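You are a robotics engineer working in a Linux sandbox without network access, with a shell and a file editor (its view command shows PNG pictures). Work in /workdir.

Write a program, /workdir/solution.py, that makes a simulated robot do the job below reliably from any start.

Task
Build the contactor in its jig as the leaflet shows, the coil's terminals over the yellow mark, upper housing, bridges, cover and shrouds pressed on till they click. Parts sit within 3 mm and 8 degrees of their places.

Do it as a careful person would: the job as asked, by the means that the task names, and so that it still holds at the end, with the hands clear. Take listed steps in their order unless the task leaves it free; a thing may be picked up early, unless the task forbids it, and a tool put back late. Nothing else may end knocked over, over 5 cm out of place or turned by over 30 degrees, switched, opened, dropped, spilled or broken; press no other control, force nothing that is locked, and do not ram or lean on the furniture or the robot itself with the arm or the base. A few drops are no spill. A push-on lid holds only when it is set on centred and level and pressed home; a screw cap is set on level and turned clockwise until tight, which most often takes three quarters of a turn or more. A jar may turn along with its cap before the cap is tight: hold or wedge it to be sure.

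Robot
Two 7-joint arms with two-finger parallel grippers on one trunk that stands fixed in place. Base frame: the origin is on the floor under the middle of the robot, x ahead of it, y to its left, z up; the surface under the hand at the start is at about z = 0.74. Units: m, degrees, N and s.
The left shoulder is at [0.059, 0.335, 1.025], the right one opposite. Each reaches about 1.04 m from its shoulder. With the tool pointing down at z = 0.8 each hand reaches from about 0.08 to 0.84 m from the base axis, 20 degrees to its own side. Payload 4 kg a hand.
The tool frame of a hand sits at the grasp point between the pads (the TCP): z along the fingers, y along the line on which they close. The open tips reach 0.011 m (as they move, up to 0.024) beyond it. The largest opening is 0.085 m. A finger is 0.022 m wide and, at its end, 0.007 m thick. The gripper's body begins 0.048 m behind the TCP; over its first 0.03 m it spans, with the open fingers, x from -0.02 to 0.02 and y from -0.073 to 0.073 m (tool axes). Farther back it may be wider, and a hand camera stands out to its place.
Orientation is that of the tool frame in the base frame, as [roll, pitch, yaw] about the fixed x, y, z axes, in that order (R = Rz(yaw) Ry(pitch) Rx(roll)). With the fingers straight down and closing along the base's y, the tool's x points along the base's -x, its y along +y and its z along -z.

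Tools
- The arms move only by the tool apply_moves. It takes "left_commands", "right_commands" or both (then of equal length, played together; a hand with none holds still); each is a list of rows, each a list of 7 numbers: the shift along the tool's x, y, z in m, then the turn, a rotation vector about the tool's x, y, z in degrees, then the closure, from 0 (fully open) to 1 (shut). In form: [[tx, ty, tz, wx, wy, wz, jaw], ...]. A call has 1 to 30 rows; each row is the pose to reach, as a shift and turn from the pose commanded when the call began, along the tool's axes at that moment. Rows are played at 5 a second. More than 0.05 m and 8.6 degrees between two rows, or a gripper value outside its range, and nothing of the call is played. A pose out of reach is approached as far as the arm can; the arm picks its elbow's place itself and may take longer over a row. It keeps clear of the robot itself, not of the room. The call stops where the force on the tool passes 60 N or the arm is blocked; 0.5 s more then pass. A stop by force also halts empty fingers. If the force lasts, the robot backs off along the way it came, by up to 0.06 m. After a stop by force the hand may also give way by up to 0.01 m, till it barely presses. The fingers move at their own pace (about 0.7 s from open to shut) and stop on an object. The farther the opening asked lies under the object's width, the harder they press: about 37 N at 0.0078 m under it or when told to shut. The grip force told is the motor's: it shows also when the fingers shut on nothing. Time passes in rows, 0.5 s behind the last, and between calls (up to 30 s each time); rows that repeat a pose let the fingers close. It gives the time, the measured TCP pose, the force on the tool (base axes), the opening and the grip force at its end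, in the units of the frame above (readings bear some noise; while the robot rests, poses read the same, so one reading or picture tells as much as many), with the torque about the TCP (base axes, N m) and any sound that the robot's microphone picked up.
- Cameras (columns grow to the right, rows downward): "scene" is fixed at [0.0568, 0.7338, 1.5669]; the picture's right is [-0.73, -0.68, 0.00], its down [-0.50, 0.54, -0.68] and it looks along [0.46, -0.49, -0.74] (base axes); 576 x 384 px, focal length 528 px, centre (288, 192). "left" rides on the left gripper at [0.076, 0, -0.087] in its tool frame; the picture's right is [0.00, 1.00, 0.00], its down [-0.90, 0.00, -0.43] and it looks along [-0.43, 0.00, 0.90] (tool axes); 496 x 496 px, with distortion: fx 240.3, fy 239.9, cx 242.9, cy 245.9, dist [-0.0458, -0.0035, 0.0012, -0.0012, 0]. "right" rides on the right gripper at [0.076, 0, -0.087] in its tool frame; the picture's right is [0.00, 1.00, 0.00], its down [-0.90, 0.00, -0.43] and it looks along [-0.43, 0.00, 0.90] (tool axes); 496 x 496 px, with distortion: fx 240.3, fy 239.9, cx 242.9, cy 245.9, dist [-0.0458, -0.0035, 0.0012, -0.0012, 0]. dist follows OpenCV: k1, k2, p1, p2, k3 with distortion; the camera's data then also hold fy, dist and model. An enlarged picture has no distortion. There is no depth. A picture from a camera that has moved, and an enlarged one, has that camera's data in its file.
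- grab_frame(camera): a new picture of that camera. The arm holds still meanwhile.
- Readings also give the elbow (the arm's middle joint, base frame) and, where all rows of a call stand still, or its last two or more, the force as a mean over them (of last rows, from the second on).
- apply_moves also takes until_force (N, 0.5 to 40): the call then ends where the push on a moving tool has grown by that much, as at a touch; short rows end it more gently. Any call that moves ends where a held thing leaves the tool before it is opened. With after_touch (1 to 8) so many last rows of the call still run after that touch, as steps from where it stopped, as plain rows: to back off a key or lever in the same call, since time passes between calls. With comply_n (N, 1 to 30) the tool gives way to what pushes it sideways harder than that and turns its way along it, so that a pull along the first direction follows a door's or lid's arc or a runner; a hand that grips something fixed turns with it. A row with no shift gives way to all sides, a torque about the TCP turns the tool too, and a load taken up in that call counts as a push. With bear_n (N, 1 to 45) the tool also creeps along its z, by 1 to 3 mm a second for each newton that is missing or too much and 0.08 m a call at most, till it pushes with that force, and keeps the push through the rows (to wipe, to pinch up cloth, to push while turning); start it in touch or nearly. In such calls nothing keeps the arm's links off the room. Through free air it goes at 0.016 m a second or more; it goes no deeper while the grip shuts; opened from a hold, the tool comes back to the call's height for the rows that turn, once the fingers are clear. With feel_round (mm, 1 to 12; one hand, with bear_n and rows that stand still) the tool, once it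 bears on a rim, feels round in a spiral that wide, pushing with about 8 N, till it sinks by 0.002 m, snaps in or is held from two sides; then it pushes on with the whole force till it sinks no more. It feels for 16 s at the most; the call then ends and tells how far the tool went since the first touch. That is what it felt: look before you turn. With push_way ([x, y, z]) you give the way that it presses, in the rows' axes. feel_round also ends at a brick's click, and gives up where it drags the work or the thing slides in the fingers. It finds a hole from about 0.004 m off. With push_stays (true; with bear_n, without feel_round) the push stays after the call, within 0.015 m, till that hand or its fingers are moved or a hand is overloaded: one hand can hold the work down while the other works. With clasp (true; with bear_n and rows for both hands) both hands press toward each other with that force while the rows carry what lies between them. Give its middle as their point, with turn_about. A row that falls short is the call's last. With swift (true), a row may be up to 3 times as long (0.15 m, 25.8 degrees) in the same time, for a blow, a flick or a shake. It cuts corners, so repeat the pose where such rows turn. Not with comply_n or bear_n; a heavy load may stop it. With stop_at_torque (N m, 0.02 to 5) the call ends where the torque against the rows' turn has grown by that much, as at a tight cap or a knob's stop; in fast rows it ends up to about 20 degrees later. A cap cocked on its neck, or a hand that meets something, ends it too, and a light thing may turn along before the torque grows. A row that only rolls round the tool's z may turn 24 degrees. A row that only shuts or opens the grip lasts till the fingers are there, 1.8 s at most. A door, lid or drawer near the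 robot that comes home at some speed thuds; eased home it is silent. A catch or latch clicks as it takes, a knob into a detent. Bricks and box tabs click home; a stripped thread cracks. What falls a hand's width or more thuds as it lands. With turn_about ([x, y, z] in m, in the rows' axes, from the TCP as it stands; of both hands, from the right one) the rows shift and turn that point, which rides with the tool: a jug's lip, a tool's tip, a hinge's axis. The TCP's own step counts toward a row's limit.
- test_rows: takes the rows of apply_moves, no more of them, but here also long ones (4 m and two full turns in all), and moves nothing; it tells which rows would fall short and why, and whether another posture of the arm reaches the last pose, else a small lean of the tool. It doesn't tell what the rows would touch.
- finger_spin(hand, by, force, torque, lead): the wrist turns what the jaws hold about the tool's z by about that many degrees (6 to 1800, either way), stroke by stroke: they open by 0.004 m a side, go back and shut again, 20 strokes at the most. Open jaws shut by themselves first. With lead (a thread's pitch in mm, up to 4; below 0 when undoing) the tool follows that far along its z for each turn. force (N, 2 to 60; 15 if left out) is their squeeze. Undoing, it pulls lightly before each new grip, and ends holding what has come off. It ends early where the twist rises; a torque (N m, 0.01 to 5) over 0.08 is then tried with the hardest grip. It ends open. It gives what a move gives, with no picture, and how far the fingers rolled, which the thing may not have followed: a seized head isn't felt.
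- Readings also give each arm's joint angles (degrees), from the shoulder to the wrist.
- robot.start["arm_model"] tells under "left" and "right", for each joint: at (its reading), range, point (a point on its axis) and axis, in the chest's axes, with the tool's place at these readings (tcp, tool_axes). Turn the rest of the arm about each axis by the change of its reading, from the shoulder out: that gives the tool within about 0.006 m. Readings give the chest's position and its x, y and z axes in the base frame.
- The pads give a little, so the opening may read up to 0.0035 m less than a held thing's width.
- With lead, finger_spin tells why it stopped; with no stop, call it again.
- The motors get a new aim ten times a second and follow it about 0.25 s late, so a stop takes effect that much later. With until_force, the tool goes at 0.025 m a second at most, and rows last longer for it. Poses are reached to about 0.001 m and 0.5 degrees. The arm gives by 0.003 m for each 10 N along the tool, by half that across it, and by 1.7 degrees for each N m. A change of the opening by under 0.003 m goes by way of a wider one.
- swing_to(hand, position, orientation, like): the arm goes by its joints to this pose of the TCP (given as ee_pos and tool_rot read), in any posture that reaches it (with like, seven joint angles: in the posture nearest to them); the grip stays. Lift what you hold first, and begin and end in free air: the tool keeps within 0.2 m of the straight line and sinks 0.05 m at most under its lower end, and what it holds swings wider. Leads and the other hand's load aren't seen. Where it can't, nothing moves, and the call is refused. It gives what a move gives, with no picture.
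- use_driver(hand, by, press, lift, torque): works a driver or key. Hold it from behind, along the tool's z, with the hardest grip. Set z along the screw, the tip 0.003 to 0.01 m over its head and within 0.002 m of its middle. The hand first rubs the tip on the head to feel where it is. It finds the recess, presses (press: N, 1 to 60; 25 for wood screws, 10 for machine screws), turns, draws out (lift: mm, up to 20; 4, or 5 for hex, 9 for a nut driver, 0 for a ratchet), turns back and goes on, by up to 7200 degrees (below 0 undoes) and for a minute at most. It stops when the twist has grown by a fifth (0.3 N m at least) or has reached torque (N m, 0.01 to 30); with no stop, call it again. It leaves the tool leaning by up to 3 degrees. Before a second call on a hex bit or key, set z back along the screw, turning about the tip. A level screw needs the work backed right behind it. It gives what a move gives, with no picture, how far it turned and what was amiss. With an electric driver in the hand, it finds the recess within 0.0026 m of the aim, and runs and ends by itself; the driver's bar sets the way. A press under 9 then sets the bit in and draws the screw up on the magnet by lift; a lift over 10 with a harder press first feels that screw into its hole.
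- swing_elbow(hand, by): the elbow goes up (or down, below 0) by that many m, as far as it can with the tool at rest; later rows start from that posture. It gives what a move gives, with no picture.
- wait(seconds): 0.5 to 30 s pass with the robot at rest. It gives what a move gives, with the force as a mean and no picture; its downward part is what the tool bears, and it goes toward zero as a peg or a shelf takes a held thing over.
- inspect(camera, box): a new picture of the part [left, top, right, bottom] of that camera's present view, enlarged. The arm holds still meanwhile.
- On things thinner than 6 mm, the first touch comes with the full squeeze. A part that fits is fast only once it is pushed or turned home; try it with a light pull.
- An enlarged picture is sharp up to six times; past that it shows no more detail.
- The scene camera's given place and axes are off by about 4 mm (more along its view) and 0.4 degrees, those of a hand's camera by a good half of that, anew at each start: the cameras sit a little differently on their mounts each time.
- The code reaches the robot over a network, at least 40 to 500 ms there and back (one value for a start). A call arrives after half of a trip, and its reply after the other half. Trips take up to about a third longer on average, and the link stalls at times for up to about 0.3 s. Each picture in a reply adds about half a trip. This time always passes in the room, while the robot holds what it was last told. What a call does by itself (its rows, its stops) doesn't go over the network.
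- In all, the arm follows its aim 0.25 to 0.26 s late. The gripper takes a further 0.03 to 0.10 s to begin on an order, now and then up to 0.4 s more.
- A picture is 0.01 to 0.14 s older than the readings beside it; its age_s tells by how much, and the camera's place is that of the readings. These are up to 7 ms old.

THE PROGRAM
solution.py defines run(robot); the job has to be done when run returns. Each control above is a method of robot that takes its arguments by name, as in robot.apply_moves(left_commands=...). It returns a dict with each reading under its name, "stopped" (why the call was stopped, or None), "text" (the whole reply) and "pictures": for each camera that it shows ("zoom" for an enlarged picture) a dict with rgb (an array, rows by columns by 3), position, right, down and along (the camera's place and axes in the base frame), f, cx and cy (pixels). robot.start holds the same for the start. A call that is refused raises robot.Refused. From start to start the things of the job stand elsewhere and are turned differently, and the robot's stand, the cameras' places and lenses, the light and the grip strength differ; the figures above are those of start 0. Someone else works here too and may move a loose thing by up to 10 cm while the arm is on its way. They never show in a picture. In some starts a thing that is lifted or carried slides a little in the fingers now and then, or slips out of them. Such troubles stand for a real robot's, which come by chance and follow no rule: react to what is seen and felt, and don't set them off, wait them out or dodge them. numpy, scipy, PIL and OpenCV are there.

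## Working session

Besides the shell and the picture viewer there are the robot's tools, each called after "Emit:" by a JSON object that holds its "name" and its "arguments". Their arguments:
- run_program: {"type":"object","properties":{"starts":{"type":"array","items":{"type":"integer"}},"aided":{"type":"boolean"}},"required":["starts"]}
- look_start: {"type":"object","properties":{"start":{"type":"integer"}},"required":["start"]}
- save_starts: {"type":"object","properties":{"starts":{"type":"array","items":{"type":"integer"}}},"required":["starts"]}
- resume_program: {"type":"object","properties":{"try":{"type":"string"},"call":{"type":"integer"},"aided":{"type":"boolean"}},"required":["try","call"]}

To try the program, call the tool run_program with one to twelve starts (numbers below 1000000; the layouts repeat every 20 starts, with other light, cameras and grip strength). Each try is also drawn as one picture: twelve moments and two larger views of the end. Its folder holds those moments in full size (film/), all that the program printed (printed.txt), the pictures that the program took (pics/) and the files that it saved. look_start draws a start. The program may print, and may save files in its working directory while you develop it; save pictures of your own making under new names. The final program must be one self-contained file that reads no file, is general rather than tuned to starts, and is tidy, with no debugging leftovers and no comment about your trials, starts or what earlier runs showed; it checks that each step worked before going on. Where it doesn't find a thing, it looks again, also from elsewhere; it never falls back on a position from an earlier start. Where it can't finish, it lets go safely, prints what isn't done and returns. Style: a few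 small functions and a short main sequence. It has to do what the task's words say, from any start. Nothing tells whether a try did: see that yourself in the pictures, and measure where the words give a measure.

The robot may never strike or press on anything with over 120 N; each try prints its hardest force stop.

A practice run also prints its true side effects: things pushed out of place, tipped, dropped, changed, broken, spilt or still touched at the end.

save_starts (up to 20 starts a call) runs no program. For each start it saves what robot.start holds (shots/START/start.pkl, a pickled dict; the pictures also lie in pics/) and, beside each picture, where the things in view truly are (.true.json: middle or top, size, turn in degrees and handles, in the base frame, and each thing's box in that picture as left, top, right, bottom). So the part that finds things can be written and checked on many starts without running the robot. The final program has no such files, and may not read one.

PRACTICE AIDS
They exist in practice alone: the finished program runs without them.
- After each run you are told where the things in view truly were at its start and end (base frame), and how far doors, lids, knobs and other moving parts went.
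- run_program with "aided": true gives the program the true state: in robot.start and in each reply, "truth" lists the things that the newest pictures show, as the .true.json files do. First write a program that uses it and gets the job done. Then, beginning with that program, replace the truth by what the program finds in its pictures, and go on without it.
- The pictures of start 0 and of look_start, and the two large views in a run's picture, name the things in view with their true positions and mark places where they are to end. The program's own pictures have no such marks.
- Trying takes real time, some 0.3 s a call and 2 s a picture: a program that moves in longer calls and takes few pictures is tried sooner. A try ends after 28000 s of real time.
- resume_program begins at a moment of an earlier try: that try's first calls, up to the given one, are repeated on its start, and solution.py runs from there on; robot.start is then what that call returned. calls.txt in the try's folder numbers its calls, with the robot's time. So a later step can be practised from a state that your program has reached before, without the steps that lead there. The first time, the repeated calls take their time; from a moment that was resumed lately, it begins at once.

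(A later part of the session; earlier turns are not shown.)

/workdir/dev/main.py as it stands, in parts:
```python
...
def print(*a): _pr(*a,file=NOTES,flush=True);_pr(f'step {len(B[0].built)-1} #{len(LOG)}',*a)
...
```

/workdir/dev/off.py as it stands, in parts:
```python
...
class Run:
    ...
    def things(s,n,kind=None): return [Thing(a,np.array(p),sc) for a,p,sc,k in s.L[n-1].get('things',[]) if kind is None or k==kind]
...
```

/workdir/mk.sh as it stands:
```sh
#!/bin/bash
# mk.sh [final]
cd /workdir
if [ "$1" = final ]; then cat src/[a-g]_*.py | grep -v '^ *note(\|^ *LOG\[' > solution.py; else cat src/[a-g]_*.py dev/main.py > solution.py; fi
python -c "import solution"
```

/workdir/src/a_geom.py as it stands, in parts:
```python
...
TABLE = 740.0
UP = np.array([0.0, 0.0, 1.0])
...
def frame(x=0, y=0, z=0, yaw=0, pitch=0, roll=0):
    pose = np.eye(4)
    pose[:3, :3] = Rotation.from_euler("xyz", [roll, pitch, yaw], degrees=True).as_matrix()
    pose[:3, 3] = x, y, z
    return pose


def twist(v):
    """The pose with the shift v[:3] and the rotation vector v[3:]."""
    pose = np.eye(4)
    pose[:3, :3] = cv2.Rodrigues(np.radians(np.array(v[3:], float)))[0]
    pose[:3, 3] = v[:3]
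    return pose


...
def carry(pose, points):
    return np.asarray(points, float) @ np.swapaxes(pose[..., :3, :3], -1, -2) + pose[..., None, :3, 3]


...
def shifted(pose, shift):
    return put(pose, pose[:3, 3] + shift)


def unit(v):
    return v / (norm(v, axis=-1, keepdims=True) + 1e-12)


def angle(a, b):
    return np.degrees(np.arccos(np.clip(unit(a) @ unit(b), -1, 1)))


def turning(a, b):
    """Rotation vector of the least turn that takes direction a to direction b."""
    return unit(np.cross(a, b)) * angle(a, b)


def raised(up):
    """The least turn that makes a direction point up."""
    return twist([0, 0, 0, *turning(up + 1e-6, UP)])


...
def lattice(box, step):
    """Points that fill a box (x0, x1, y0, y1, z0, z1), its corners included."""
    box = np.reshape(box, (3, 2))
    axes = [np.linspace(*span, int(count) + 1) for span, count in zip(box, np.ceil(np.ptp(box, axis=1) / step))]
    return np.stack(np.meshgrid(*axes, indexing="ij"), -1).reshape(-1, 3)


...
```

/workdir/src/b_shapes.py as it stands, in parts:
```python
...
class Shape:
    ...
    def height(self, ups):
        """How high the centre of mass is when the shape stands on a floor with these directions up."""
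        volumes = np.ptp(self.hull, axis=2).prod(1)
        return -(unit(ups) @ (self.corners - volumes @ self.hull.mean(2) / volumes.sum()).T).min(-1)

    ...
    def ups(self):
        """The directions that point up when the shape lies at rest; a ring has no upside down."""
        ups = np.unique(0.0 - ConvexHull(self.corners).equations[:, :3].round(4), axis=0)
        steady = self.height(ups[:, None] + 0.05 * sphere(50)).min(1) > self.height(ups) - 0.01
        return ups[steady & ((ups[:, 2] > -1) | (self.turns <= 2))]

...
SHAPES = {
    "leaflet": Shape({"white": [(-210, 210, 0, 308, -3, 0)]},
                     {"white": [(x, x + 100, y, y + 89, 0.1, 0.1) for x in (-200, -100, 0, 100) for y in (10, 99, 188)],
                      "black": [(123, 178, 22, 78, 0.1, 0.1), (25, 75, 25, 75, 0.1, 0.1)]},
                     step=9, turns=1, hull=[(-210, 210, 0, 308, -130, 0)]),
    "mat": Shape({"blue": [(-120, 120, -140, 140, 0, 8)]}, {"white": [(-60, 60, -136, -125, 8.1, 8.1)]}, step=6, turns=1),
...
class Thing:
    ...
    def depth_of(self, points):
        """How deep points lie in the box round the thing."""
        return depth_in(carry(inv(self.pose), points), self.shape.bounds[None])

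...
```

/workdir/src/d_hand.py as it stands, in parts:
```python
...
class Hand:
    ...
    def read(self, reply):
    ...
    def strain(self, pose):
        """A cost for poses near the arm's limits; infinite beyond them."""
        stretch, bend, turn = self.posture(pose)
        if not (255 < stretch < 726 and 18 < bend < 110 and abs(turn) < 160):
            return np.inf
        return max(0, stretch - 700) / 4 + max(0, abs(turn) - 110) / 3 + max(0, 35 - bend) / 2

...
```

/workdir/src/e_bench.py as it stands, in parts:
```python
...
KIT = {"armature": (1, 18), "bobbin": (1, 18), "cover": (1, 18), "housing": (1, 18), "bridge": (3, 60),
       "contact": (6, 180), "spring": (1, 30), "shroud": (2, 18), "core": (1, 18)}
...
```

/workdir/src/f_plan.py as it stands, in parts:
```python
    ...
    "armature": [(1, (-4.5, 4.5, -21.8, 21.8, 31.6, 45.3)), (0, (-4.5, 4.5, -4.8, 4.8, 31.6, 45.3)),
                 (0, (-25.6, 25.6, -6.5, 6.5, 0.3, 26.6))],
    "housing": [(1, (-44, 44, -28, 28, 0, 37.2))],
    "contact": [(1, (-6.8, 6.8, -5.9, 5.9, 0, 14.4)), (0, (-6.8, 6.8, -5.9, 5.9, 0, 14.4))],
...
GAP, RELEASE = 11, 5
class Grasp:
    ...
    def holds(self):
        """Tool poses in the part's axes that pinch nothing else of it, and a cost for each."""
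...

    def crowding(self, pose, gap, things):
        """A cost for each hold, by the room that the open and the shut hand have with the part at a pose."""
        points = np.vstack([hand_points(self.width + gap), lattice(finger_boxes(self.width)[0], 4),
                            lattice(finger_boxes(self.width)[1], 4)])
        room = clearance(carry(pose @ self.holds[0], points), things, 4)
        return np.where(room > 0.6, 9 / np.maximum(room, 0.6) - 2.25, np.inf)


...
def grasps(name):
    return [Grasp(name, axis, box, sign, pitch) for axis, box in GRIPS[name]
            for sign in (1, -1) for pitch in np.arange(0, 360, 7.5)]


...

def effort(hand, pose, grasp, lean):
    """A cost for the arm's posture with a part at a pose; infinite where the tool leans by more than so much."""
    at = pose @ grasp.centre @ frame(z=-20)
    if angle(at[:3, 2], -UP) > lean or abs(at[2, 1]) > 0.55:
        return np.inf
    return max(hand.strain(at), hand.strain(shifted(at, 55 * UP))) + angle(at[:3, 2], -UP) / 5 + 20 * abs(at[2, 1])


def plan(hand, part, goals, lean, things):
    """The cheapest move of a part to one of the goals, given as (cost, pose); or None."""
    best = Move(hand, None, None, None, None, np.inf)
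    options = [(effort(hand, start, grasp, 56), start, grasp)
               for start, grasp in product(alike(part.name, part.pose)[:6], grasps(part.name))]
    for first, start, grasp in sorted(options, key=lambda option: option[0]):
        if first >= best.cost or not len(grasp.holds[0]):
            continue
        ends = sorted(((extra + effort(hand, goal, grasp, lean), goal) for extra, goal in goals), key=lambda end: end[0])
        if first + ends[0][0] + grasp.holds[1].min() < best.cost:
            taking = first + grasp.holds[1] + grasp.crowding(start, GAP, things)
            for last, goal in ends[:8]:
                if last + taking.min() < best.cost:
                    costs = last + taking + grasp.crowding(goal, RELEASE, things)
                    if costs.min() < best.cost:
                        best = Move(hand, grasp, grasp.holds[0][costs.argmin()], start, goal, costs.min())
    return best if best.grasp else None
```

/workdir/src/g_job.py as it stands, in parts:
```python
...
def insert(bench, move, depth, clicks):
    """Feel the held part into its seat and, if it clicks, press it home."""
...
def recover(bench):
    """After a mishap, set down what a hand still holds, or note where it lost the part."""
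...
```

```bash
cd /workdir; cat src/g_job.py dev/main.py dev/t_flip.py dev/off.py
```

```text
# ------------------------------------------------------------------ handling

NUDGES = (0, 0), (0, 1), (0, -1), (1, 0), (-1, 0), (2, 0), (-2, 0)


def screens_of(things):
    return [(thing.shape.boxes, thing.pose) for thing in things]


def fingers(hand):
    return [(finger_boxes(hand.width), hand.pose)]


def between_pads(held, grasp):
    """A part's pose in the tool's axes, once the pads have turned it square and pushed it to their middle."""
    pinched = held @ grasp.centre
    square = twist([0, 0, 0, *turning(pinched[:3, 1], np.eye(3)[1])]) @ pinched
    return put(square, pinched[:3, 3] * [1, 0, 1]) @ inv(grasp.centre)


def aside(view, a, b):
    """How far apart two things' middles are across a view."""
    return norm(np.cross(a.middle - b.middle, unit(a.middle - view.camera[:3, 3])))


def let_go(hand, gap=RELEASE):
    """Open the fingers a little and draw them back."""
    hand.set_opening(hand.width + gap)
    hand.load = NOTHING
    hand.slide(hand.pose @ frame(z=-40))


def holding(move):
    return len(move.hand.load) > 0 and move.hand.width > move.grasp.width - 4


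def pick(bench, part, move):
    """Take a part and lift it."""
    hand, at = bench.use(move.hand), move.start @ move.hold
    top = carry(inv(move.hold), part.shape.corners)[:, 2].min()
    hand.opening = min(FULL, move.grasp.width + GAP)
    hand.travel(at @ frame(z=top - tip_reach(hand.opening) - 14), bench.things())
    view = hand.picture_of(part.middle, part.shape.radius + 8)
    seen = judged([view], part.name, move.start, screens=fingers(hand))
    note("last look", seen.score, aside(view, seen, part))
    if seen.score < 0.3 or aside(view, seen, part) > 2:
        raise Trouble("the %s is no longer where it was" % part.name)
    if not hand.slide(at, 6, until_force=6)["stopped"]:
        hand.settle(at, 0.6)
    move.held = between_pads(inv(hand.pose) @ move.start, move.grasp)
    if norm(between(at, hand.pose)[:3]) < 3:
        hand.set_opening(0)
    note("picked", hand.width, move.grasp.width, hand.force, between(at, hand.pose))
    if abs(hand.width - move.grasp.width) > 3.5:
        let_go(hand, GAP * (hand.width < move.grasp.width + GAP - 2))
        raise Trouble("the fingers missed the %s" % part.name)
    move.strips = strips(move)
    bench.loose.remove(part)
    bench.move, hand.load = move, carry(move.held, lattice(part.shape.bounds, 8))
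    hand.slide(shifted(hand.pose, 24 * UP), 12)


def strips(move):
    """Strips of a picture of the held part, 20 mm long, that cross its edges the way that it could slide."""
    hand, part = move.hand, Thing(move.grasp.name, move.hand.pose @ move.held)
    view = hand.picture_of(part.middle, part.shape.radius + 12)
    LOG[-1].update(held=move.held.tolist(), name=part.name, grip=move.grasp.width)
    points = carry(part.pose, part.shape.edges[abs(part.shape.along @ move.held[1, :3]) > 0.6])
    points = points[~view.screened(points, [(finger_boxes(move.grasp.width), hand.pose), *screens_of([part])])]
    points = carry(inv(view.camera), points)
    lines = view.pixels(points[:, None] + np.outer(np.linspace(-10, 10, 101), [0, 1, 0]))
    slope = norm(cv2.Sobel(view.blurred(0.25 * view.f / points[:, 2].mean()), -1, 0, 1), axis=2)
    return cv2.remap(slope / (slope + 0.04), np.float32(lines), None, cv2.INTER_LINEAR)


def check_grip(move):
    """Make sure that the part still lies in the fingers as it did when they shut."""
    if not holding(move):
        raise Trouble("the %s has slipped out" % move.grasp.name)
    match = cv2.matchTemplate(strips(move), move.strips[:, 40:61], cv2.TM_CCOEFF_NORMED)[0]
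    note("in hand", move.hand.width, (match.argmax() - 40) / 5, match.max(), match[36:45].max())
    if match[35:46].max() < max(0.15, match.max() - 0.05):
        raise Trouble("the %s has slid in the fingers" % move.grasp.name)


def set_down(bench, move):
    """Set the held part down at the move's goal."""
    hand = move.hand
    hand.travel(shifted(move.goal, 20 * UP) @ inv(move.held), bench.things())
    hand.slide(shifted(hand.pose, -32 * UP), 2, until_force=3)
    note("set down", between(move.goal, hand.pose @ move.held), hand.force)
    bench.loose.append(Thing(move.grasp.name, hand.pose @ move.held, 1))
    bench.loose[-1].tipped = bench.loose[-1].tilt > 10
    let_go(hand, GAP)


def lower(move, height, force, nudge=(0, 0)):
    """Lower the held part toward a height over its seat till it meets a force; gives the height that it is at."""
    hand = move.hand
    hand.slide(shifted(move.goal, height * UP) @ inv(move.held) @ frame(*nudge), 3, until_force=force)
    return (hand.pose @ move.held - move.goal)[2, 3]


def insert(bench, move, depth, clicks):
    """Feel the held part into its seat and, if it clicks, press it home."""
    hand = move.hand
    hand.travel(shifted(move.goal, (depth + 12) * UP) @ inv(move.held), bench.things())
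    for nudge in NUDGES:
        check_grip(move)
        hand.settle(shifted(move.goal, (depth + 2) * UP) @ inv(move.held) @ frame(*nudge), 0.3)
        snaps = hand.heard.count("snap")
        height = lower(move, -4, 5, nudge)
        note("down", nudge, between(move.goal, hand.pose @ move.held), hand.force)
        for force in (12, 22, 34):
            if clicks and hand.heard.count("snap") == snaps and height < 3:
                height = lower(move, -force, force, nudge)
                note("press", force, between(move.goal, hand.pose @ move.held), hand.force)
        if height < 3 and hand.heard.count("snap") > snaps if clicks else height < 1.7:
            return let_go(hand)
        hand.slide(shifted(hand.pose, (depth + 6 - height) * UP), 10)
    raise Trouble("the %s does not go in" % move.grasp.name)


def press(bench, part):
    """Press on a part's top with both fingertips; gives whether something clicked."""
    hand = bench.nearest_hand(part.middle)
    hand.opening = np.ptp(part.shape.bounds[1]) - 7
    top = part.pose @ frame(z=part.shape.bounds[2, 1] + tip_reach(hand.opening) + 12)
    above = min((top @ frame(yaw=yaw, roll=180) for yaw in (0, 180)), key=hand.strain)
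    hand.travel(above, bench.things())
    hand.settle(above)
    snaps = hand.heard.count("snap")
    hand.slide(above @ frame(z=36), 3, until_force=20)
    note("pressed", part, between(above, hand.pose))
    hand.slide(above, 10)
    return hand.heard.count("snap") > snaps


def rests(bench, hand, part):
    """Ways to set a part down on a clear spot of a mat, upright or on the way there, as (cost, pose)."""
    shape, spots = part.shape, np.vstack([carry(mat.pose, lattice((-75, 75, -90, 95, 8, 8), 15)) for mat in bench.furniture[1:]])
    room = -np.max([thing.depth_of(spots) for thing in bench.things(but=part) if thing.name != "mat"], axis=0)
    far = np.maximum(norm(spots - hand.shoulder, axis=1), 620) + norm(spots - bench.built[0].middle, axis=1) / 4
    far += norm(spots - part.middle, axis=1) / 4
    spot = spots[np.argmin(far / 5 - np.minimum(room, 70 + shape.radius))]
    goals, now = [], part.pose[2, :3]
    for up, tip in product(shape.ups, (0, 10, 20) if part.tilt > 25 else (0,)):
        toward = unit(turning(up, now))
        tipped, less, more = (twist([0, 0, 0, *toward * by])[:3, :3] @ up for by in (tip, tip + 7, tip + 8))
        if up[2] == 1 or part.tilt > 40 and angle(up, UP) < part.tilt + 10 and shape.height(up) < 30:
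            if tip == 0 or shape.height(more) > shape.height(less):
                cost = tip / 2 + (up[2] < 1) * (60 + angle(up, UP) + shape.height(up) + 60 * (angle(up, now) < 10))
                for yaw in range(0, 360, 20):
                    pose = frame(yaw=yaw) @ raised(tipped)
                    foot = [*carry(pose, [shape.middle])[0, :2], carry(pose, shape.corners)[:, 2].min()]
                    goals.append((cost, shifted(pose, spot - foot)))
    return goals


def recover(bench):
    """After a mishap, set down what a hand still holds, or note where it lost the part."""
    move = bench.move
    if move is None or not len(move.hand.load):
        return
    hand, part = move.hand, Thing(move.grasp.name, move.hand.pose @ move.held)
    if holding(move):
        hand.slide(shifted(hand.pose, 24 * UP), 12)
        move.goal = min(rests(bench, hand, part), key=lambda goal: goal[0] + effort(hand, goal[1], move.grasp, 56))[1]
        return set_down(bench, move)
    note("lost", part, hand.width)
    let_go(hand, move.grasp.width)
    bench.loose.append(Thing(part.name, put(part.pose, [*part.pose[:2, 3], TABLE])))


# ------------------------------------------------------------------ the job

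# The leaflet's steps: the part, what it sits on and where, how far it slides in, and whether it clicks.
STEPS = [("core", "base", frame(z=5.2), 45, False),
         ("bobbin", "core", frame(z=9.9), 21, False),
         ("spring", "bobbin", frame(z=29.9), 3, False),
         ("armature", "bobbin", frame(z=23.9), 18, False),
         ("housing", "base", frame(z=46), 46, True),
         *(("contact", "housing", frame(35 * side, y, 30.4, 90 + 90 * side), 6, False)
           for y in (-17, 17, 0) for side in (1, -1)),
         *(("bridge", "armature", frame(0, y, 45.3), 8, True) for y in (0, -17, 17)),
         ("cover", "housing", frame(z=37.2), 15, True),
         *(("shroud", "housing", frame(35.3 * side, 0, 30.4), 12, True) for side in (1, -1))]


def seat_on(bench, name, place):
    """A place on a built part, by where the last look at the jig shows that part."""
    host = next(thing for thing in bench.built if thing.name == name)
    if name != "base":
        seen = judged(bench.last_look, name, host.pose, CLOSE[2:], screens_of(bench.built), confined(UP))
        note("host", name, seen.score, between(host.pose, seen.pose))
        if norm(between(host.pose, seen.pose)) < 4:
            host.pose = seen.pose
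    return host.pose @ place


def sits(part, seat):
    """Whether a part is within 2.5 mm and 7 degrees of a seat."""
    turn = min(norm(between(goal, part.pose)[3:]) for goal in alike(part.name, seat))
    return norm(part.middle - Thing(part.name, seat).middle) < 2.5 and (part.tilt if part.shape.turns > 2 else turn) < 7


def check_seat(bench, hand, name, seat, clicked):
    """Look whether the part sits in its place; if not, it counts as loose again."""
    part = Thing(name, seat, 1)
    bench.built.append(part)
    bench.last_look = bench.look_at(hand, carry(bench.built[0].pose, [UP * (part.middle[2] - TABLE - 5)])[0], 56)
    seen = judged(bench.last_look, name, seat, screens=screens_of(bench.built[:-1]))
    LOG[-1].update(seat=seat.tolist(), name=name)
    note("placed", seen.score, between(seat, seen.pose))
    if not clicked and (seen.score < 0.3 or not sits(seen, seat)):
        bench.loose.append(bench.built.pop())
        raise Trouble("the %s does not sit in its place" % name)


def relatch(bench):
    """If a catch was heard to pop open, press on every latched part that can be reached."""
    for _ in range(2):
        if any("pop" in hand.heard for hand in bench.hands):
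            for hand in bench.hands:
                hand.heard = ""
            covered = any(part.name == "cover" for part in bench.built)
            for part in bench.built:
                if part.name in (("cover", "shroud") if covered else ("housing", "bridge")):
                    press(bench, part)


def fit(bench, name, seat, depth, clicks):
    """Fetch a part and fit it, or else set it down so that the next grasp can; gives whether it is fitted."""
    part, hand = bench.locate(name)
    if sits(part, seat) and (not clicks or press(bench, part)):
        bench.loose.remove(part)
    else:
        direct = plan(hand, part, [(0, goal) for goal in alike(name, seat)], 40, bench.things(but=part))
        move = direct or plan(hand, part, rests(bench, hand, part), 42, bench.things(but=part))
        note("plan", bool(direct), move and (move.hand.side, move.cost, move.grasp.width, carry(move.hold, [UP * tip_reach(move.grasp.width)]), angle(move.hold[:3, 2], -UP), angle(move.goal[:3, 2], UP)))
        part.failures += 1
        if move is None:
            raise Trouble("there is no room to grasp the %s" % name)
        pick(bench, part, move)
        if not direct:
            set_down(bench, move)
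            return False
        insert(bench, move, depth, clicks)
    check_seat(bench, hand, name, seat, clicks)
    return True


def install(bench, name, host, place, depth, clicks):
    """Do one of the STEPS, trying again after a mishap."""
    seat = seat_on(bench, host, place)
    for _ in range(9):
        try:
            recover(bench)
            if fit(bench, name, seat, depth, clicks):
                return
        except Trouble as trouble:
            print("Trying again:", trouble)
    raise Trouble("the %s could not be fitted" % name)


def prepare(bench):
    tiles, wide = bench.survey()
    bench.find_furniture(tiles, wide)
    for hand in bench.hands[::-1]:
        bench.calibrate(bench.use(hand), tiles)
    bench.take_stock(tiles)
    note(bench.built, [between(MOUNT, h.mount) for h in bench.hands], [(p.name, p.score) for p in bench.loose])


def attempt(action, bench):
    try:
        action(bench)
    except (Trouble, bench.robot.Refused) as trouble:
        print("Stopped:", trouble)


def build(bench):
    prepare(bench)
    for step in STEPS:
        note("==", len(bench.built) - 1, step[0], CLOCK[0])
        install(bench, *step)
        relatch(bench)


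def clear_away(bench):
    for hand in bench.hands:
        hand.park(bench.things())


def run(robot):
    bench = Bench(robot)
    for action in build, recover, clear_away:
        attempt(action, bench)
    left = [step[0] for step in STEPS[max(len(bench.built) - 1, 0):]]
    print("Not fitted: " + ", ".join(left) if left else "The contactor is built.")


import json,time,os
np.set_printoptions(precision=1,suppress=True,linewidth=200)
LOG=[];CLOCK=[0];TRUTH=[None];_vi=View.__init__
def _v(s,hand,pic):
    _vi(s,hand,pic);LOG.append(dict(side=hand.side,tool=hand.pose.tolist(),mount=hand.mount.tolist(),width=hand.width,white=hand.white.tolist(),truth=TRUTH[0],things=[(t.name,t.pose.tolist(),float(t.score),k) for k,L in enumerate((B[0].furniture,B[0].built,B[0].loose)) for t in L]))
View.__init__=_v
Thing.__repr__=lambda t:f"<{t.name} {t.score:.2f} ({t.middle[0]:.1f} {t.middle[1]:.1f} {t.middle[2]:.1f}) yaw {bearing(t.pose[:3,0]):.1f} tilt {t.tilt:.1f}>"
def _f(x):
    if isinstance(x,(float,np.floating)): return f'{x:.2f}'
    if isinstance(x,(tuple,list)): return '('+' '.join(map(_f,x))+')'
    return str(x).replace('\n',' ')
NOTES=None
def note(*a): _pr(f'#{len(LOG)}',*map(_f,a),flush=True,file=NOTES)
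_pr=print;B=[None]
def print(*a): _pr(*a,file=NOTES,flush=True);_pr(f'step {len(B[0].built)-1} #{len(LOG)}',*a)
_rd=Hand.read;_bi=Bench.__init__;_run=run
def _read(s,r):
    CLOCK[0]=r.get('clock')
    if r.get('heard') or (r.get('stopped') and 'as was asked' not in r['stopped']): note('!',CLOCK[0],r.get('heard'),(r.get('stopped') or '')[:90])
    return _rd(s,r)
Hand.read=_read
def _init(s,r): B[0]=s;_bi(s,r)
Bench.__init__=_init
def run(robot):
    global NOTES
    NOTES=open('notes.txt','w');_in=robot.inspect;t0=time.time()
    def ins(**k):
        r=_in(**k);TRUTH[0]=r.get('truth')
        if r.get('heard'): note('! inspect',r['heard'])
        return r
    robot.inspect=ins
    try: _run(robot)
    finally:
        note('real',time.time()-t0,'cpu',time.process_time());json.dump(dict(log=LOG),open('log.json','w'))
exec(open('/workdir/dev/off.py').read())
R=Run('014_start2');rng=np.random.default_rng(int(sys.argv[1]))
for name in sys.argv[2:]:
    k=[s[0] for s in STEPS].index(name);n=R.lines(f'== {k} ')[0][0]+1;B=fake_bench(R,n)
    B.loose=[];host=[t for t in B.built if t.name==STEPS[k][1]][0];seat=host.pose@STEPS[k][2];sh=SHAPES[name]
    for up in sh.ups:
      if up[2]==1 or (sh.turns>1 and (up[0]<0 or up[1]<0)): continue
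      res=[];t0=time.time()
      for trial in range(3):
        x,y=rng.uniform(330,760),rng.choice([-1,1])*rng.uniform(190,500)
        fl=740+8*any(m.depth_of([[x,y,744]])>-25 for m in B.furniture[1:])
        part=Thing(name,laid_flat(sh,frame(x,y,750,rng.uniform(0,360))@raised(up),fl));chain=''
        for it in range(6):
            h=min(B.hands,key=lambda h:norm(part.middle-h.shoulder))
            if plan(h,part,[(0,g) for g in alike(name,seat)],40,B.things()): chain+='D';break
            m=plan(h,part,rests(B,h,part),42,B.things())
            if not m: chain+=f'X({x:.0f},{y:.0f})';break
            part=Thing(name,laid_flat(sh,m.goal,748));chain+=f'{m.cost:.0f}:{angle(m.goal[:3,2],UP):.0f}>'
        res.append(chain)
      print(name,up,res,round(time.time()-t0),flush=True)
"""offline harness"""
import sys,pickle,time;sys.path.insert(0,'/workdir/dev')
import tools,json,glob
from types import SimpleNamespace as NS
def note(*a): pass
class _L(list):
    def __getitem__(s,k): return {}
LOG=_L();CLOCK=[0]
for f in sorted(glob.glob('/workdir/src/[a-g]_*.py')): exec(compile(open(f).read(),f,'exec'))
np.set_printoptions(precision=2,suppress=True,linewidth=170)
NAME={'magnet core':'core','blue bobbin':'bobbin','return spring':'spring','red armature':'armature','fixed contact':'contact','upper housing':'housing','contact bridge':'bridge','arc cover':'cover','terminal shroud':'shroud','lower housing':'base'}
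Thing.__repr__=lambda t:f"<{t.name} {t.score:.2f} ({t.middle[0]:.1f} {t.middle[1]:.1f} {t.middle[2]:.1f}) yaw {bearing(t.pose[:3,0]):.1f} tilt {t.tilt:.1f}>"
class Run:
    def __init__(s,run):
        s.name=run;s.dir='/workdir/runs/'+run;s.L=json.load(open(s.dir+'/log.json'))['log'];s.notes=open(s.dir+'/notes.txt').read().split('\n')
        s.F=sorted(glob.glob(s.dir+'/pics/*zoom.png'),key=lambda f:int(f.split('/')[-1].split('_')[0]))
        s.mount={l['side']:np.array(l['mount']) for l in s.L}
    def __getitem__(s,n):
        l=s.L[n-1];h=NS(side=l['side'],mount=s.mount[l['side']],white=np.array(l['white']),pose=np.array(l['tool']),width=l['width'])
        v=View(h,tools.load(s.F[n-1]));v.log=l;v.n=n;return v
    def things(s,n,kind=None): return [Thing(a,np.array(p),sc) for a,p,sc,k in s.L[n-1].get('things',[]) if kind is None or k==kind]
    def truth(s,n,name=None):
        T=s.L[n-1].get('truth') or []
        T=T['things'] if isinstance(T,dict) else T
        return [(NAME.get(t['name'],t['name']),np.array(t['centre'])*1000,t['yaw'],t.get('tilt')) for t in T if name is None or NAME.get(t['name'])==name]
    def lines(s,word): return [(int(l.split()[0][1:]),l) for l in s.notes if l.startswith('#') and ' '.join(l.split()[1:]).startswith(word)]
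def draw(v,items,gamma=.7,k=1,r=10):
    im=(255*(v.rgb/255.)**gamma).astype(np.uint8);im=cv2.resize(im,None,fx=k,fy=k,interpolation=cv2.INTER_CUBIC)
    for it in items:
        sh,ps=(it.shape,it.pose) if isinstance(it,Thing) else it[:2];M=inv(v.camera)@ps;q=v.pixels(carry(M,sh.edges[~hidden(sh.edges,inv(M)[:3,3],sh.boxes)]))
        for p in q[(abs(q)<3000).all(1)]: cv2.circle(im,tuple(int(c) for c in ((p+.5)*k-.5)*16),r,(0,255,0),-1,cv2.LINE_AA,4)
    cv2.putText(im,f'#{v.n}',(3,14),0,.5,(255,0,255),1)
    return im
def sheet(ims,cols=4,size=400,out='/tmp/z.png'):
    ims=[cv2.resize(m,(size,size),interpolation=cv2.INTER_AREA) for m in ims];ims+=[ims[0]*0]*(-len(ims)%cols)
    cv2.imwrite(out,np.vstack([np.hstack(ims[i:i+cols]) for i in range(0,len(ims),cols)])[...,::-1])
def fake_hand(side):
    h=Hand.__new__(Hand);h.side=side;h.sign=1 if side=='left' else -1;h.shoulder=np.array([60,335*h.sign,1025]);return h
def fake_bench(R,n):
    B=Bench.__new__(Bench);B.hands=[fake_hand('left'),fake_hand('right')];B.furniture,B.built,B.loose=(R.things(n,k) for k in range(3));B.misses=[];return B
def showm(m): return m and f"{m.hand.side} cost {m.cost:.1f} w {m.grasp.width:.1f} tip {carry(m.hold,[UP*tip_reach(m.grasp.width)])[0]} pitch {angle(m.hold[:3,2],-UP):.0f} lean {angle((m.start@m.hold)[:3,2],-UP):.0f}->{angle((m.goal@m.hold)[:3,2],-UP):.0f} goal tilt {angle(m.goal[:3,2],UP):.0f}"
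import re
def recal(R):
    jig0=R.things(21,1)[0];first=R.lines('== 0')[0][0]
    for side in ('right','left'):
        V=[R[n] for n in range(1,first+1) if R.L[n-1]['side']==side];h=V[0].hand
        for v in V: v.hand=h
        h.mount=MOUNT;V=[v for v in V if v.f>250 and v.off_middle([jig0.middle])<.9]
        calibrate(h,V,jig0);R.mount[side]=h.mount
def parse(l): return [(m[0],float(m[1]),np.array(list(map(float,m[2].split()))),float(m[3]),float(m[4])) for m in re.findall(r'<(\w+) (\S+) \(([^)]*)\) yaw (\S+) tilt ([^>]+)>',l)]
```

```bash
cd /workdir; cp -r src src_v2; cat dev/ed.py; nproc; grep -i "contact" all.txt | head -5; python - <<'E'
exec(open('/workdir/dev/off.py').read())
for n in KIT: print(n,[(tuple(u.round(2).tolist()),round(float(SHAPES[n].height(u)),1)) for u in SHAPES[n].ups if SHAPES[n].turns==1 or (u[0]>=0 and u[1]>=0)])
E
```

```text
def sub(p,*pairs):
    p='/workdir/src/'+p;s=open(p).read()
    for a,b in pairs:
        assert a in s,(p,a)
        s=s.replace(a,b)
    open(p,'w').write(s)
def cut(p,a,b,new):
    p='/workdir/src/'+p;s=open(p).read();i=s.index(a);j=s.index(b,i) if b else len(s)
    open(p,'w').write(s[:i]+new+s[j:])
2
   contact bridge   [0.46, 0.108, 0.747] 12.0 0 [0.74, 0.753] 
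   contact bridge   [0.536, -0.007, 0.751] 144.0 15 [0.74, 0.763] 
   contact bridge   [0.569, -0.228, 0.755] -36.0 0 [0.748, 0.761] 
   fixed contact    [0.388, -0.222, 0.747] -161.0 0 [0.74, 0.755] 
   fixed contact    [0.432, 0.005, 0.755] 98.0 90 [0.74, 0.77] 
armature [((0.0, 0.0, -1.0), 29.4), ((0.0, 0.0, 1.0), 22.6), ((0.0, 0.86, 0.52), 17.3), ((0.67, 0.74, 0.0), 22.0), ((0.73, 0.0, -0.68), 21.2), ((0.75, 0.42, -0.5), 23.9), ((1.0, 0.0, 0.0), 25.6)]
bobbin [((-1.0, 0.0, 0.0), 17.9), ((0.0, -1.0, 0.0), 21.8), ((0.0, 0.0, -1.0), 16.8), ((0.0, 0.0, 1.0), 15.1), ((0.0, 0.99, 0.11), 21.7), ((1.0, 0.0, 0.0), 17.9)]
cover [((0.0, 0.0, -1.0), 10.9), ((0.0, 0.0, 1.0), 10.9), ((0.0, 1.0, 0.0), 27.8), ((1.0, 0.0, 0.0), 26.3)]
housing [((0.0, 0.0, -1.0), 25.0), ((0.0, 0.0, 1.0), 16.2), ((0.0, 1.0, 0.0), 28.0), ((1.0, 0.0, 0.0), 44.0)]
bridge [((0.0, 0.0, -1.0), 7.6), ((0.0, 0.0, 1.0), 5.6), ((0.0, 1.0, 0.0), 6.0)]
contact [((-0.59, 0.0, -0.81), 9.3), ((0.0, -1.0, 0.0), 5.9), ((0.0, 0.0, -1.0), 8.0), ((0.0, 0.0, 1.0), 6.4), ((0.0, 1.0, 0.0), 5.9), ((1.0, 0.0, 0.0), 8.7)]
spring [((0.0, 0.0, 1.0), 6.0), ((0.0, 1.0, 0.0), 12.4), ((0.65, 0.76, 0.0), 12.7), ((0.76, 0.65, 0.0), 12.7), ((1.0, 0.0, 0.0), 12.4)]
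shroud [((0.0, 0.0, -1.0), 4.2), ((0.0, 0.0, 1.0), 18.5), ((0.0, 1.0, 0.03), 27.9), ((0.0, 1.0, 0.0), 27.9), ((0.99, 0.0, 0.16), 7.9), ((1.0, 0.0, 0.0), 8.0)]
core [((0.0, 0.0, -1.0), 17.1), ((0.0, 0.0, 1.0), 12.4), ((0.0, 1.0, 0.0), 6.7), ((1.0, 0.0, 0.0), 25.8)]
```

```bash
cd /workdir; python - <<'E'
import sys;sys.path.insert(0,'dev');from ed import *
sub('f_plan.py',
('''                 (0, (-25.6, 25.6, -6.5, 6.5, 0.3, 26.6))],
    "housing": [(1, (-44, 44, -28, 28, 0, 37.2))],''','''                 (0, (-25.6, 25.6, -6.5, 6.5, 0.3, 26.6)), (1, (-25.6, 25.6, -6.5, 6.5, 0.3, 26.6))],
    "housing": [(1, (-44, 44, -28, 28, 0, 37.2)), (2, (-22.4, 22.4, -25.4, 25.4, 0, 41.2))],'''),
('''    def crowding(self''','''    def slant(self, pose, lean):
        """A cost for how the tool slants with the part at a pose; infinite where it leans by more than so much."""
        _, roll, down = abs((pose @ self.centre)[2, :3])
        leaning = angle((pose @ self.centre)[:3, 2], -UP)
        return leaning / 5 + 20 * roll + 200 * max(0, roll - 0.5) if leaning <= lean and roll < 0.7 else np.inf

    def crowding(self'''),
('''        _, roll, down = abs((pose @ self.centre)[2, :3])
        leaning = angle((pose @ self.centre)[:3, 2], -UP)
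''','''        at = pose @ self.centre
        leaning, roll = angle(at[:3, 2], -UP), abs(at[2, 1])
'''),
)
cut('f_plan.py','def effort(','def plan(','''def effort(hand, pose, grasp, lean):
    """A cost for the arm's posture and the tool's slant with a part at a pose."""
    at, slant = pose @ grasp.centre @ frame(z=-20), grasp.slant(pose, lean)
    return slant if slant == np.inf else slant + max(hand.strain(at), hand.strain(shifted(at, 55 * UP)))


''')
open('src/f_plan.py','a').write('''def lying(shape, up, yaw, spot):
    """The pose of a shape that lies on a spot with a direction up."""
    pose = frame(yaw=yaw) @ raised(up)
    return shifted(pose, spot - [*carry(pose, [shape.middle])[0, :2], carry(pose, shape.corners)[:, 2].min()])


def landings(shape, up, now):
    """Directions up, tipped toward the present one, from which a shape that is let go settles with the first up."""
    for tip in (0, 10, 20) if angle(up, now) > 25 else (0,):
        tipped, less, more = (twist([0, 0, 0, *unit(turning(up, now)) * by])[:3, :3] @ up for by in (tip, tip + 7, tip + 8))
        if tip == 0 or shape.height(more) > shape.height(less):
            yield tipped


@cache
def ladder(name):
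    """The ways that a part can lie: how many moves stand it up, the direction up, and the grasps for the first move."""
    def free(grasp, up, lean):
        pose = lying(shape, up, 0, TABLE * UP)
        return grasp.slant(pose, lean) < np.inf and len(grasp.holds[0]) > 0 and grasp.crowding(pose, GAP, []) < np.inf

    shape = SHAPES[name]
    rungs = [(0, UP, [grasp for grasp in grasps(name) if np.any(free(grasp, UP, 20))])]
    for moves in (1, 2, 3):
        better = [up for _, up, _ in rungs]
        for up in shape.ups[(shape.ups @ np.transpose(better)).max(1) < 0.999]:
            goals = [tipped for goal in better for tipped in landings(shape, goal, up)]
            useful = [grasp for grasp in grasps(name) if np.any(taken := free(grasp, up, 53))
                      and any(np.any(taken & free(grasp, goal, 42)) for goal in goals)]
            rungs += [(moves, up, useful)] if useful else []
    return rungs


''')
cut('g_job.py','def rests(','def recover(','''def clear_spot(bench, hand, part):
    """A spot on a mat with room for the part, handy for the hand and near to the jig and the part."""
    spots = np.vstack([carry(mat.pose, lattice((-75, 75, -90, 95, 8, 8), 15)) for mat in bench.furniture[1:]])
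    room = -np.max([thing.depth_of(spots) for thing in bench.things(but=part) if thing.name != "mat"], axis=0)
    far = np.maximum(norm(spots - hand.shoulder, axis=1), 620)
    far += (norm(spots - bench.built[0].middle, axis=1) + norm(spots - part.middle, axis=1)) / 4
    return spots[np.argmin(far / 5 - np.minimum(room, 70 + part.shape.radius))]


def rests(bench, hand, part):
    """Ways to set a part down, upright or on the way there and handy for the next grasp, as (cost, pose)."""
    shape, spot, goals = part.shape, clear_spot(bench, hand, part), []
    for (moves, up, useful), yaw in product(ladder(part.name), range(0, 360, 20)):
        settled = lying(shape, up, yaw, spot)
        cost = 150 * moves + min(effort(hand, settled, grasp, 56) for grasp in useful)
        for tipped in landings(shape, up, part.pose[2, :3]) if cost < np.inf else ():
            pose = settled @ twist([0, 0, 0, *turning(tipped, up)])
            goals.append((cost + angle(up, tipped) / 2, shifted(pose, UP * (spot[2] - carry(pose, shape.corners)[:, 2].min()))))
    return goals


''')
E
cat > /tmp/l.py <<'E'
exec(open('/workdir/dev/off.py').read())
for n in sys.argv[1:]:
    t=time.time();L=ladder(n);print(n,len(L),len(SHAPES[n].ups),[(m,tuple(u.round(2).tolist()),len(g)) for m,u,g in L if SHAPES[n].turns==1 or (u[0]>=0 and u[1]>=0)],round(time.time()-t),flush=True)
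E
(python /tmp/l.py contact bridge spring shroud core >/tmp/a.txt & python /tmp/l.py armature bobbin cover housing > /tmp/b.txt; wait); cat /tmp/a.txt /tmp/b.txt
```

```text
contact 6 6 [(0, (0.0, 0.0, 1.0), 20), (1, (0.0, -1.0, 0.0), 7), (1, (0.0, 1.0, 0.0), 7), (1, (1.0, 0.0, 0.0), 7), (2, (0.0, 0.0, -1.0), 7), (3, (-0.59, 0.0, -0.81), 27)] 4
bridge 4 4 [(0, (0.0, 0.0, 1.0), 20), (1, (0.0, 1.0, 0.0), 5), (2, (0.0, 0.0, -1.0), 4)] 3
spring 13 13 [(0, (0.0, 0.0, 1.0), 10), (1, (1.0, 0.0, 0.0), 7), (2, (0.0, 1.0, 0.0), 8), (2, (0.65, 0.76, 0.0), 14), (2, (0.76, 0.65, 0.0), 16)] 8
shroud 10 10 [(0, (0.0, 0.0, 1.0), 20), (1, (0.0, 1.0, 0.03), 8), (1, (0.0, 1.0, 0.0), 8), (1, (0.99, 0.0, 0.16), 3), (1, (1.0, 0.0, 0.0), 1), (2, (0.0, 0.0, -1.0), 14)] 6
core 6 6 [(0, (0.0, 0.0, 1.0), 20), (1, (0.0, 1.0, 0.0), 7), (1, (1.0, 0.0, 0.0), 8), (2, (0.0, 0.0, -1.0), 32)] 5
armature 19 19 [(0, (0.0, 0.0, 1.0), 30), (1, (0.0, 0.86, 0.52), 20), (1, (1.0, 0.0, 0.0), 16), (2, (0.0, 0.0, -1.0), 6), (2, (0.67, 0.74, 0.0), 14), (2, (0.73, 0.0, -0.68), 27), (2, (0.75, 0.42, -0.5), 28)] 23
bobbin 6 6 [(0, (0.0, 0.0, 1.0), 20), (1, (-1.0, 0.0, 0.0), 8), (1, (0.0, -1.0, 0.0), 8), (1, (0.0, 0.99, 0.11), 8), (1, (1.0, 0.0, 0.0), 8), (2, (0.0, 0.0, -1.0), 28)] 7
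cover 6 6 [(0, (0.0, 0.0, 1.0), 20), (1, (0.0, 1.0, 0.0), 8), (1, (1.0, 0.0, 0.0), 8), (2, (0.0, 0.0, -1.0), 12)] 2
housing 6 6 [(0, (0.0, 0.0, 1.0), 10), (1, (1.0, 0.0, 0.0), 8), (2, (0.0, 0.0, -1.0), 8), (2, (0.0, 1.0, 0.0), 16)] 13
```

```bash
cd /workdir; (timeout 560 python dev/t_flip.py 1 contact bridge spring shroud  >/tmp/a.txt 2>&1 & timeout 560 python dev/t_flip.py 1 core armature bobbin cover housing > /tmp/b.txt 2>&1; wait); cat /tmp/a.txt /tmp/b.txt
```

```text
contact [-0.59  0.   -0.81] ['324:180>201:110>50:20>D', '322:180>199:110>44:20>D', '319:180>198:110>47:20>D'] 33
contact [ 0. -1.  0.] ['50:20>D', '46:20>D', '51:20>D'] 6
contact [ 0.  0. -1.] ['199:110>41:20>D', '311:180>199:110>37:20>D', '203:110>42:20>D'] 28
contact [0. 1. 0.] ['42:20>D', '50:20>D', '178:90>50:20>D'] 6
contact [1. 0. 0.] ['47:20>D', '40:20>D', '37:20>D'] 8
bridge [ 0.  0. -1.] ['210:110>D', '312:180>215:110>65:20>D', '211:110>D'] 17
bridge [0. 1. 0.] ['172:90>49:20>D', 'D', '54:20>D'] 6
spring [0. 1. 0.] ['158:90>45:20>D', 'D', '161:90>D'] 42
spring [0.65 0.76 0.  ] ['160:90>D', 'D', '76:10>D'] 28
spring [0.76 0.65 0.  ] ['58:20>D', '61:20>D', '65:20>D'] 41
spring [1. 0. 0.] ['161:90>43:20>D', '57:20>D', '55:20>D'] 53
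shroud [ 0.  0. -1.] ['225:101>167:81>D', '223:101>D', '225:101>167:81>D'] 52
shroud [0.   1.   0.03] ['30:20>D', '29:20>D', '29:10>D'] 8
shroud [0. 1. 0.] ['35:20>D', '31:20>D', '39:20>D'] 8
shroud [0.99 0.   0.16] ['D', 'D', '170:81>D'] 5
shroud [1. 0. 0.] ['D', '171:81>D', '171:81>D'] 6
core [ 0.  0. -1.] ['185:110>D', '189:110>D', '186:110>D'] 15
core [0. 1. 0.] ['37:20>D', '38:20>D', '164:90>39:20>D'] 12
core [1. 0. 0.] ['161:90>29:20>D', 'D', '163:90>D'] 7
armature [ 0.  0. -1.] ['184:90>D', '180:90>D', '188:90>D'] 56
armature [0.   0.86 0.52] ['D', 'D', '158:59>D'] 4
armature [0.67 0.74 0.  ] ['224:59>D', 'X(698,462)', '223:59>D'] 16
armature [ 0.73  0.   -0.68] ['166:90>D', '166:90>D', '167:90>D'] 31
armature [ 0.75  0.42 -0.5 ] ['174:90>D', '174:90>D', '174:90>D'] 34
armature [1. 0. 0.] ['D', 'D', 'D'] 0
bobbin [-1.  0.  0.] ['28:20>D', '45:20>D', '160:90>36:20>D'] 17
bobbin [ 0. -1.  0.] ['33:20>D', '37:20>D', '31:20>D'] 5
bobbin [ 0.  0. -1.] ['185:110>32:20>D', '185:110>27:20>D', '188:110>32:20>D'] 11
bobbin [0.   0.99 0.11] ['26:20>D', '26:20>D', '22:10>D'] 7
bobbin [1. 0. 0.] ['172:90>D', '164:90>31:20>D', 'D'] 5
cover [ 0.  0. -1.] ['186:90>31:20>D', '190:100>D', '194:100>D'] 31
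cover [0. 1. 0.] ['D', 'D', 'D'] 1
cover [1. 0. 0.] ['D', '35:20>D', '38:20>D'] 7
housing [ 0.  0. -1.] ['186:100>D', '187:100>D', '197:100>29:20>D'] 25
housing [0. 1. 0.] ['180:90>34:20>D', '181:90>33:20>D', '182:90>35:20>D'] 12
housing [1. 0. 0.] ['D', '34:20>D', 'D'] 2
```

```bash
cd /workdir; sed -i 's/    for _ in range(9):/    for _ in range(12):/' src/g_job.py; ./mk.sh
```

```text
(no output)
```

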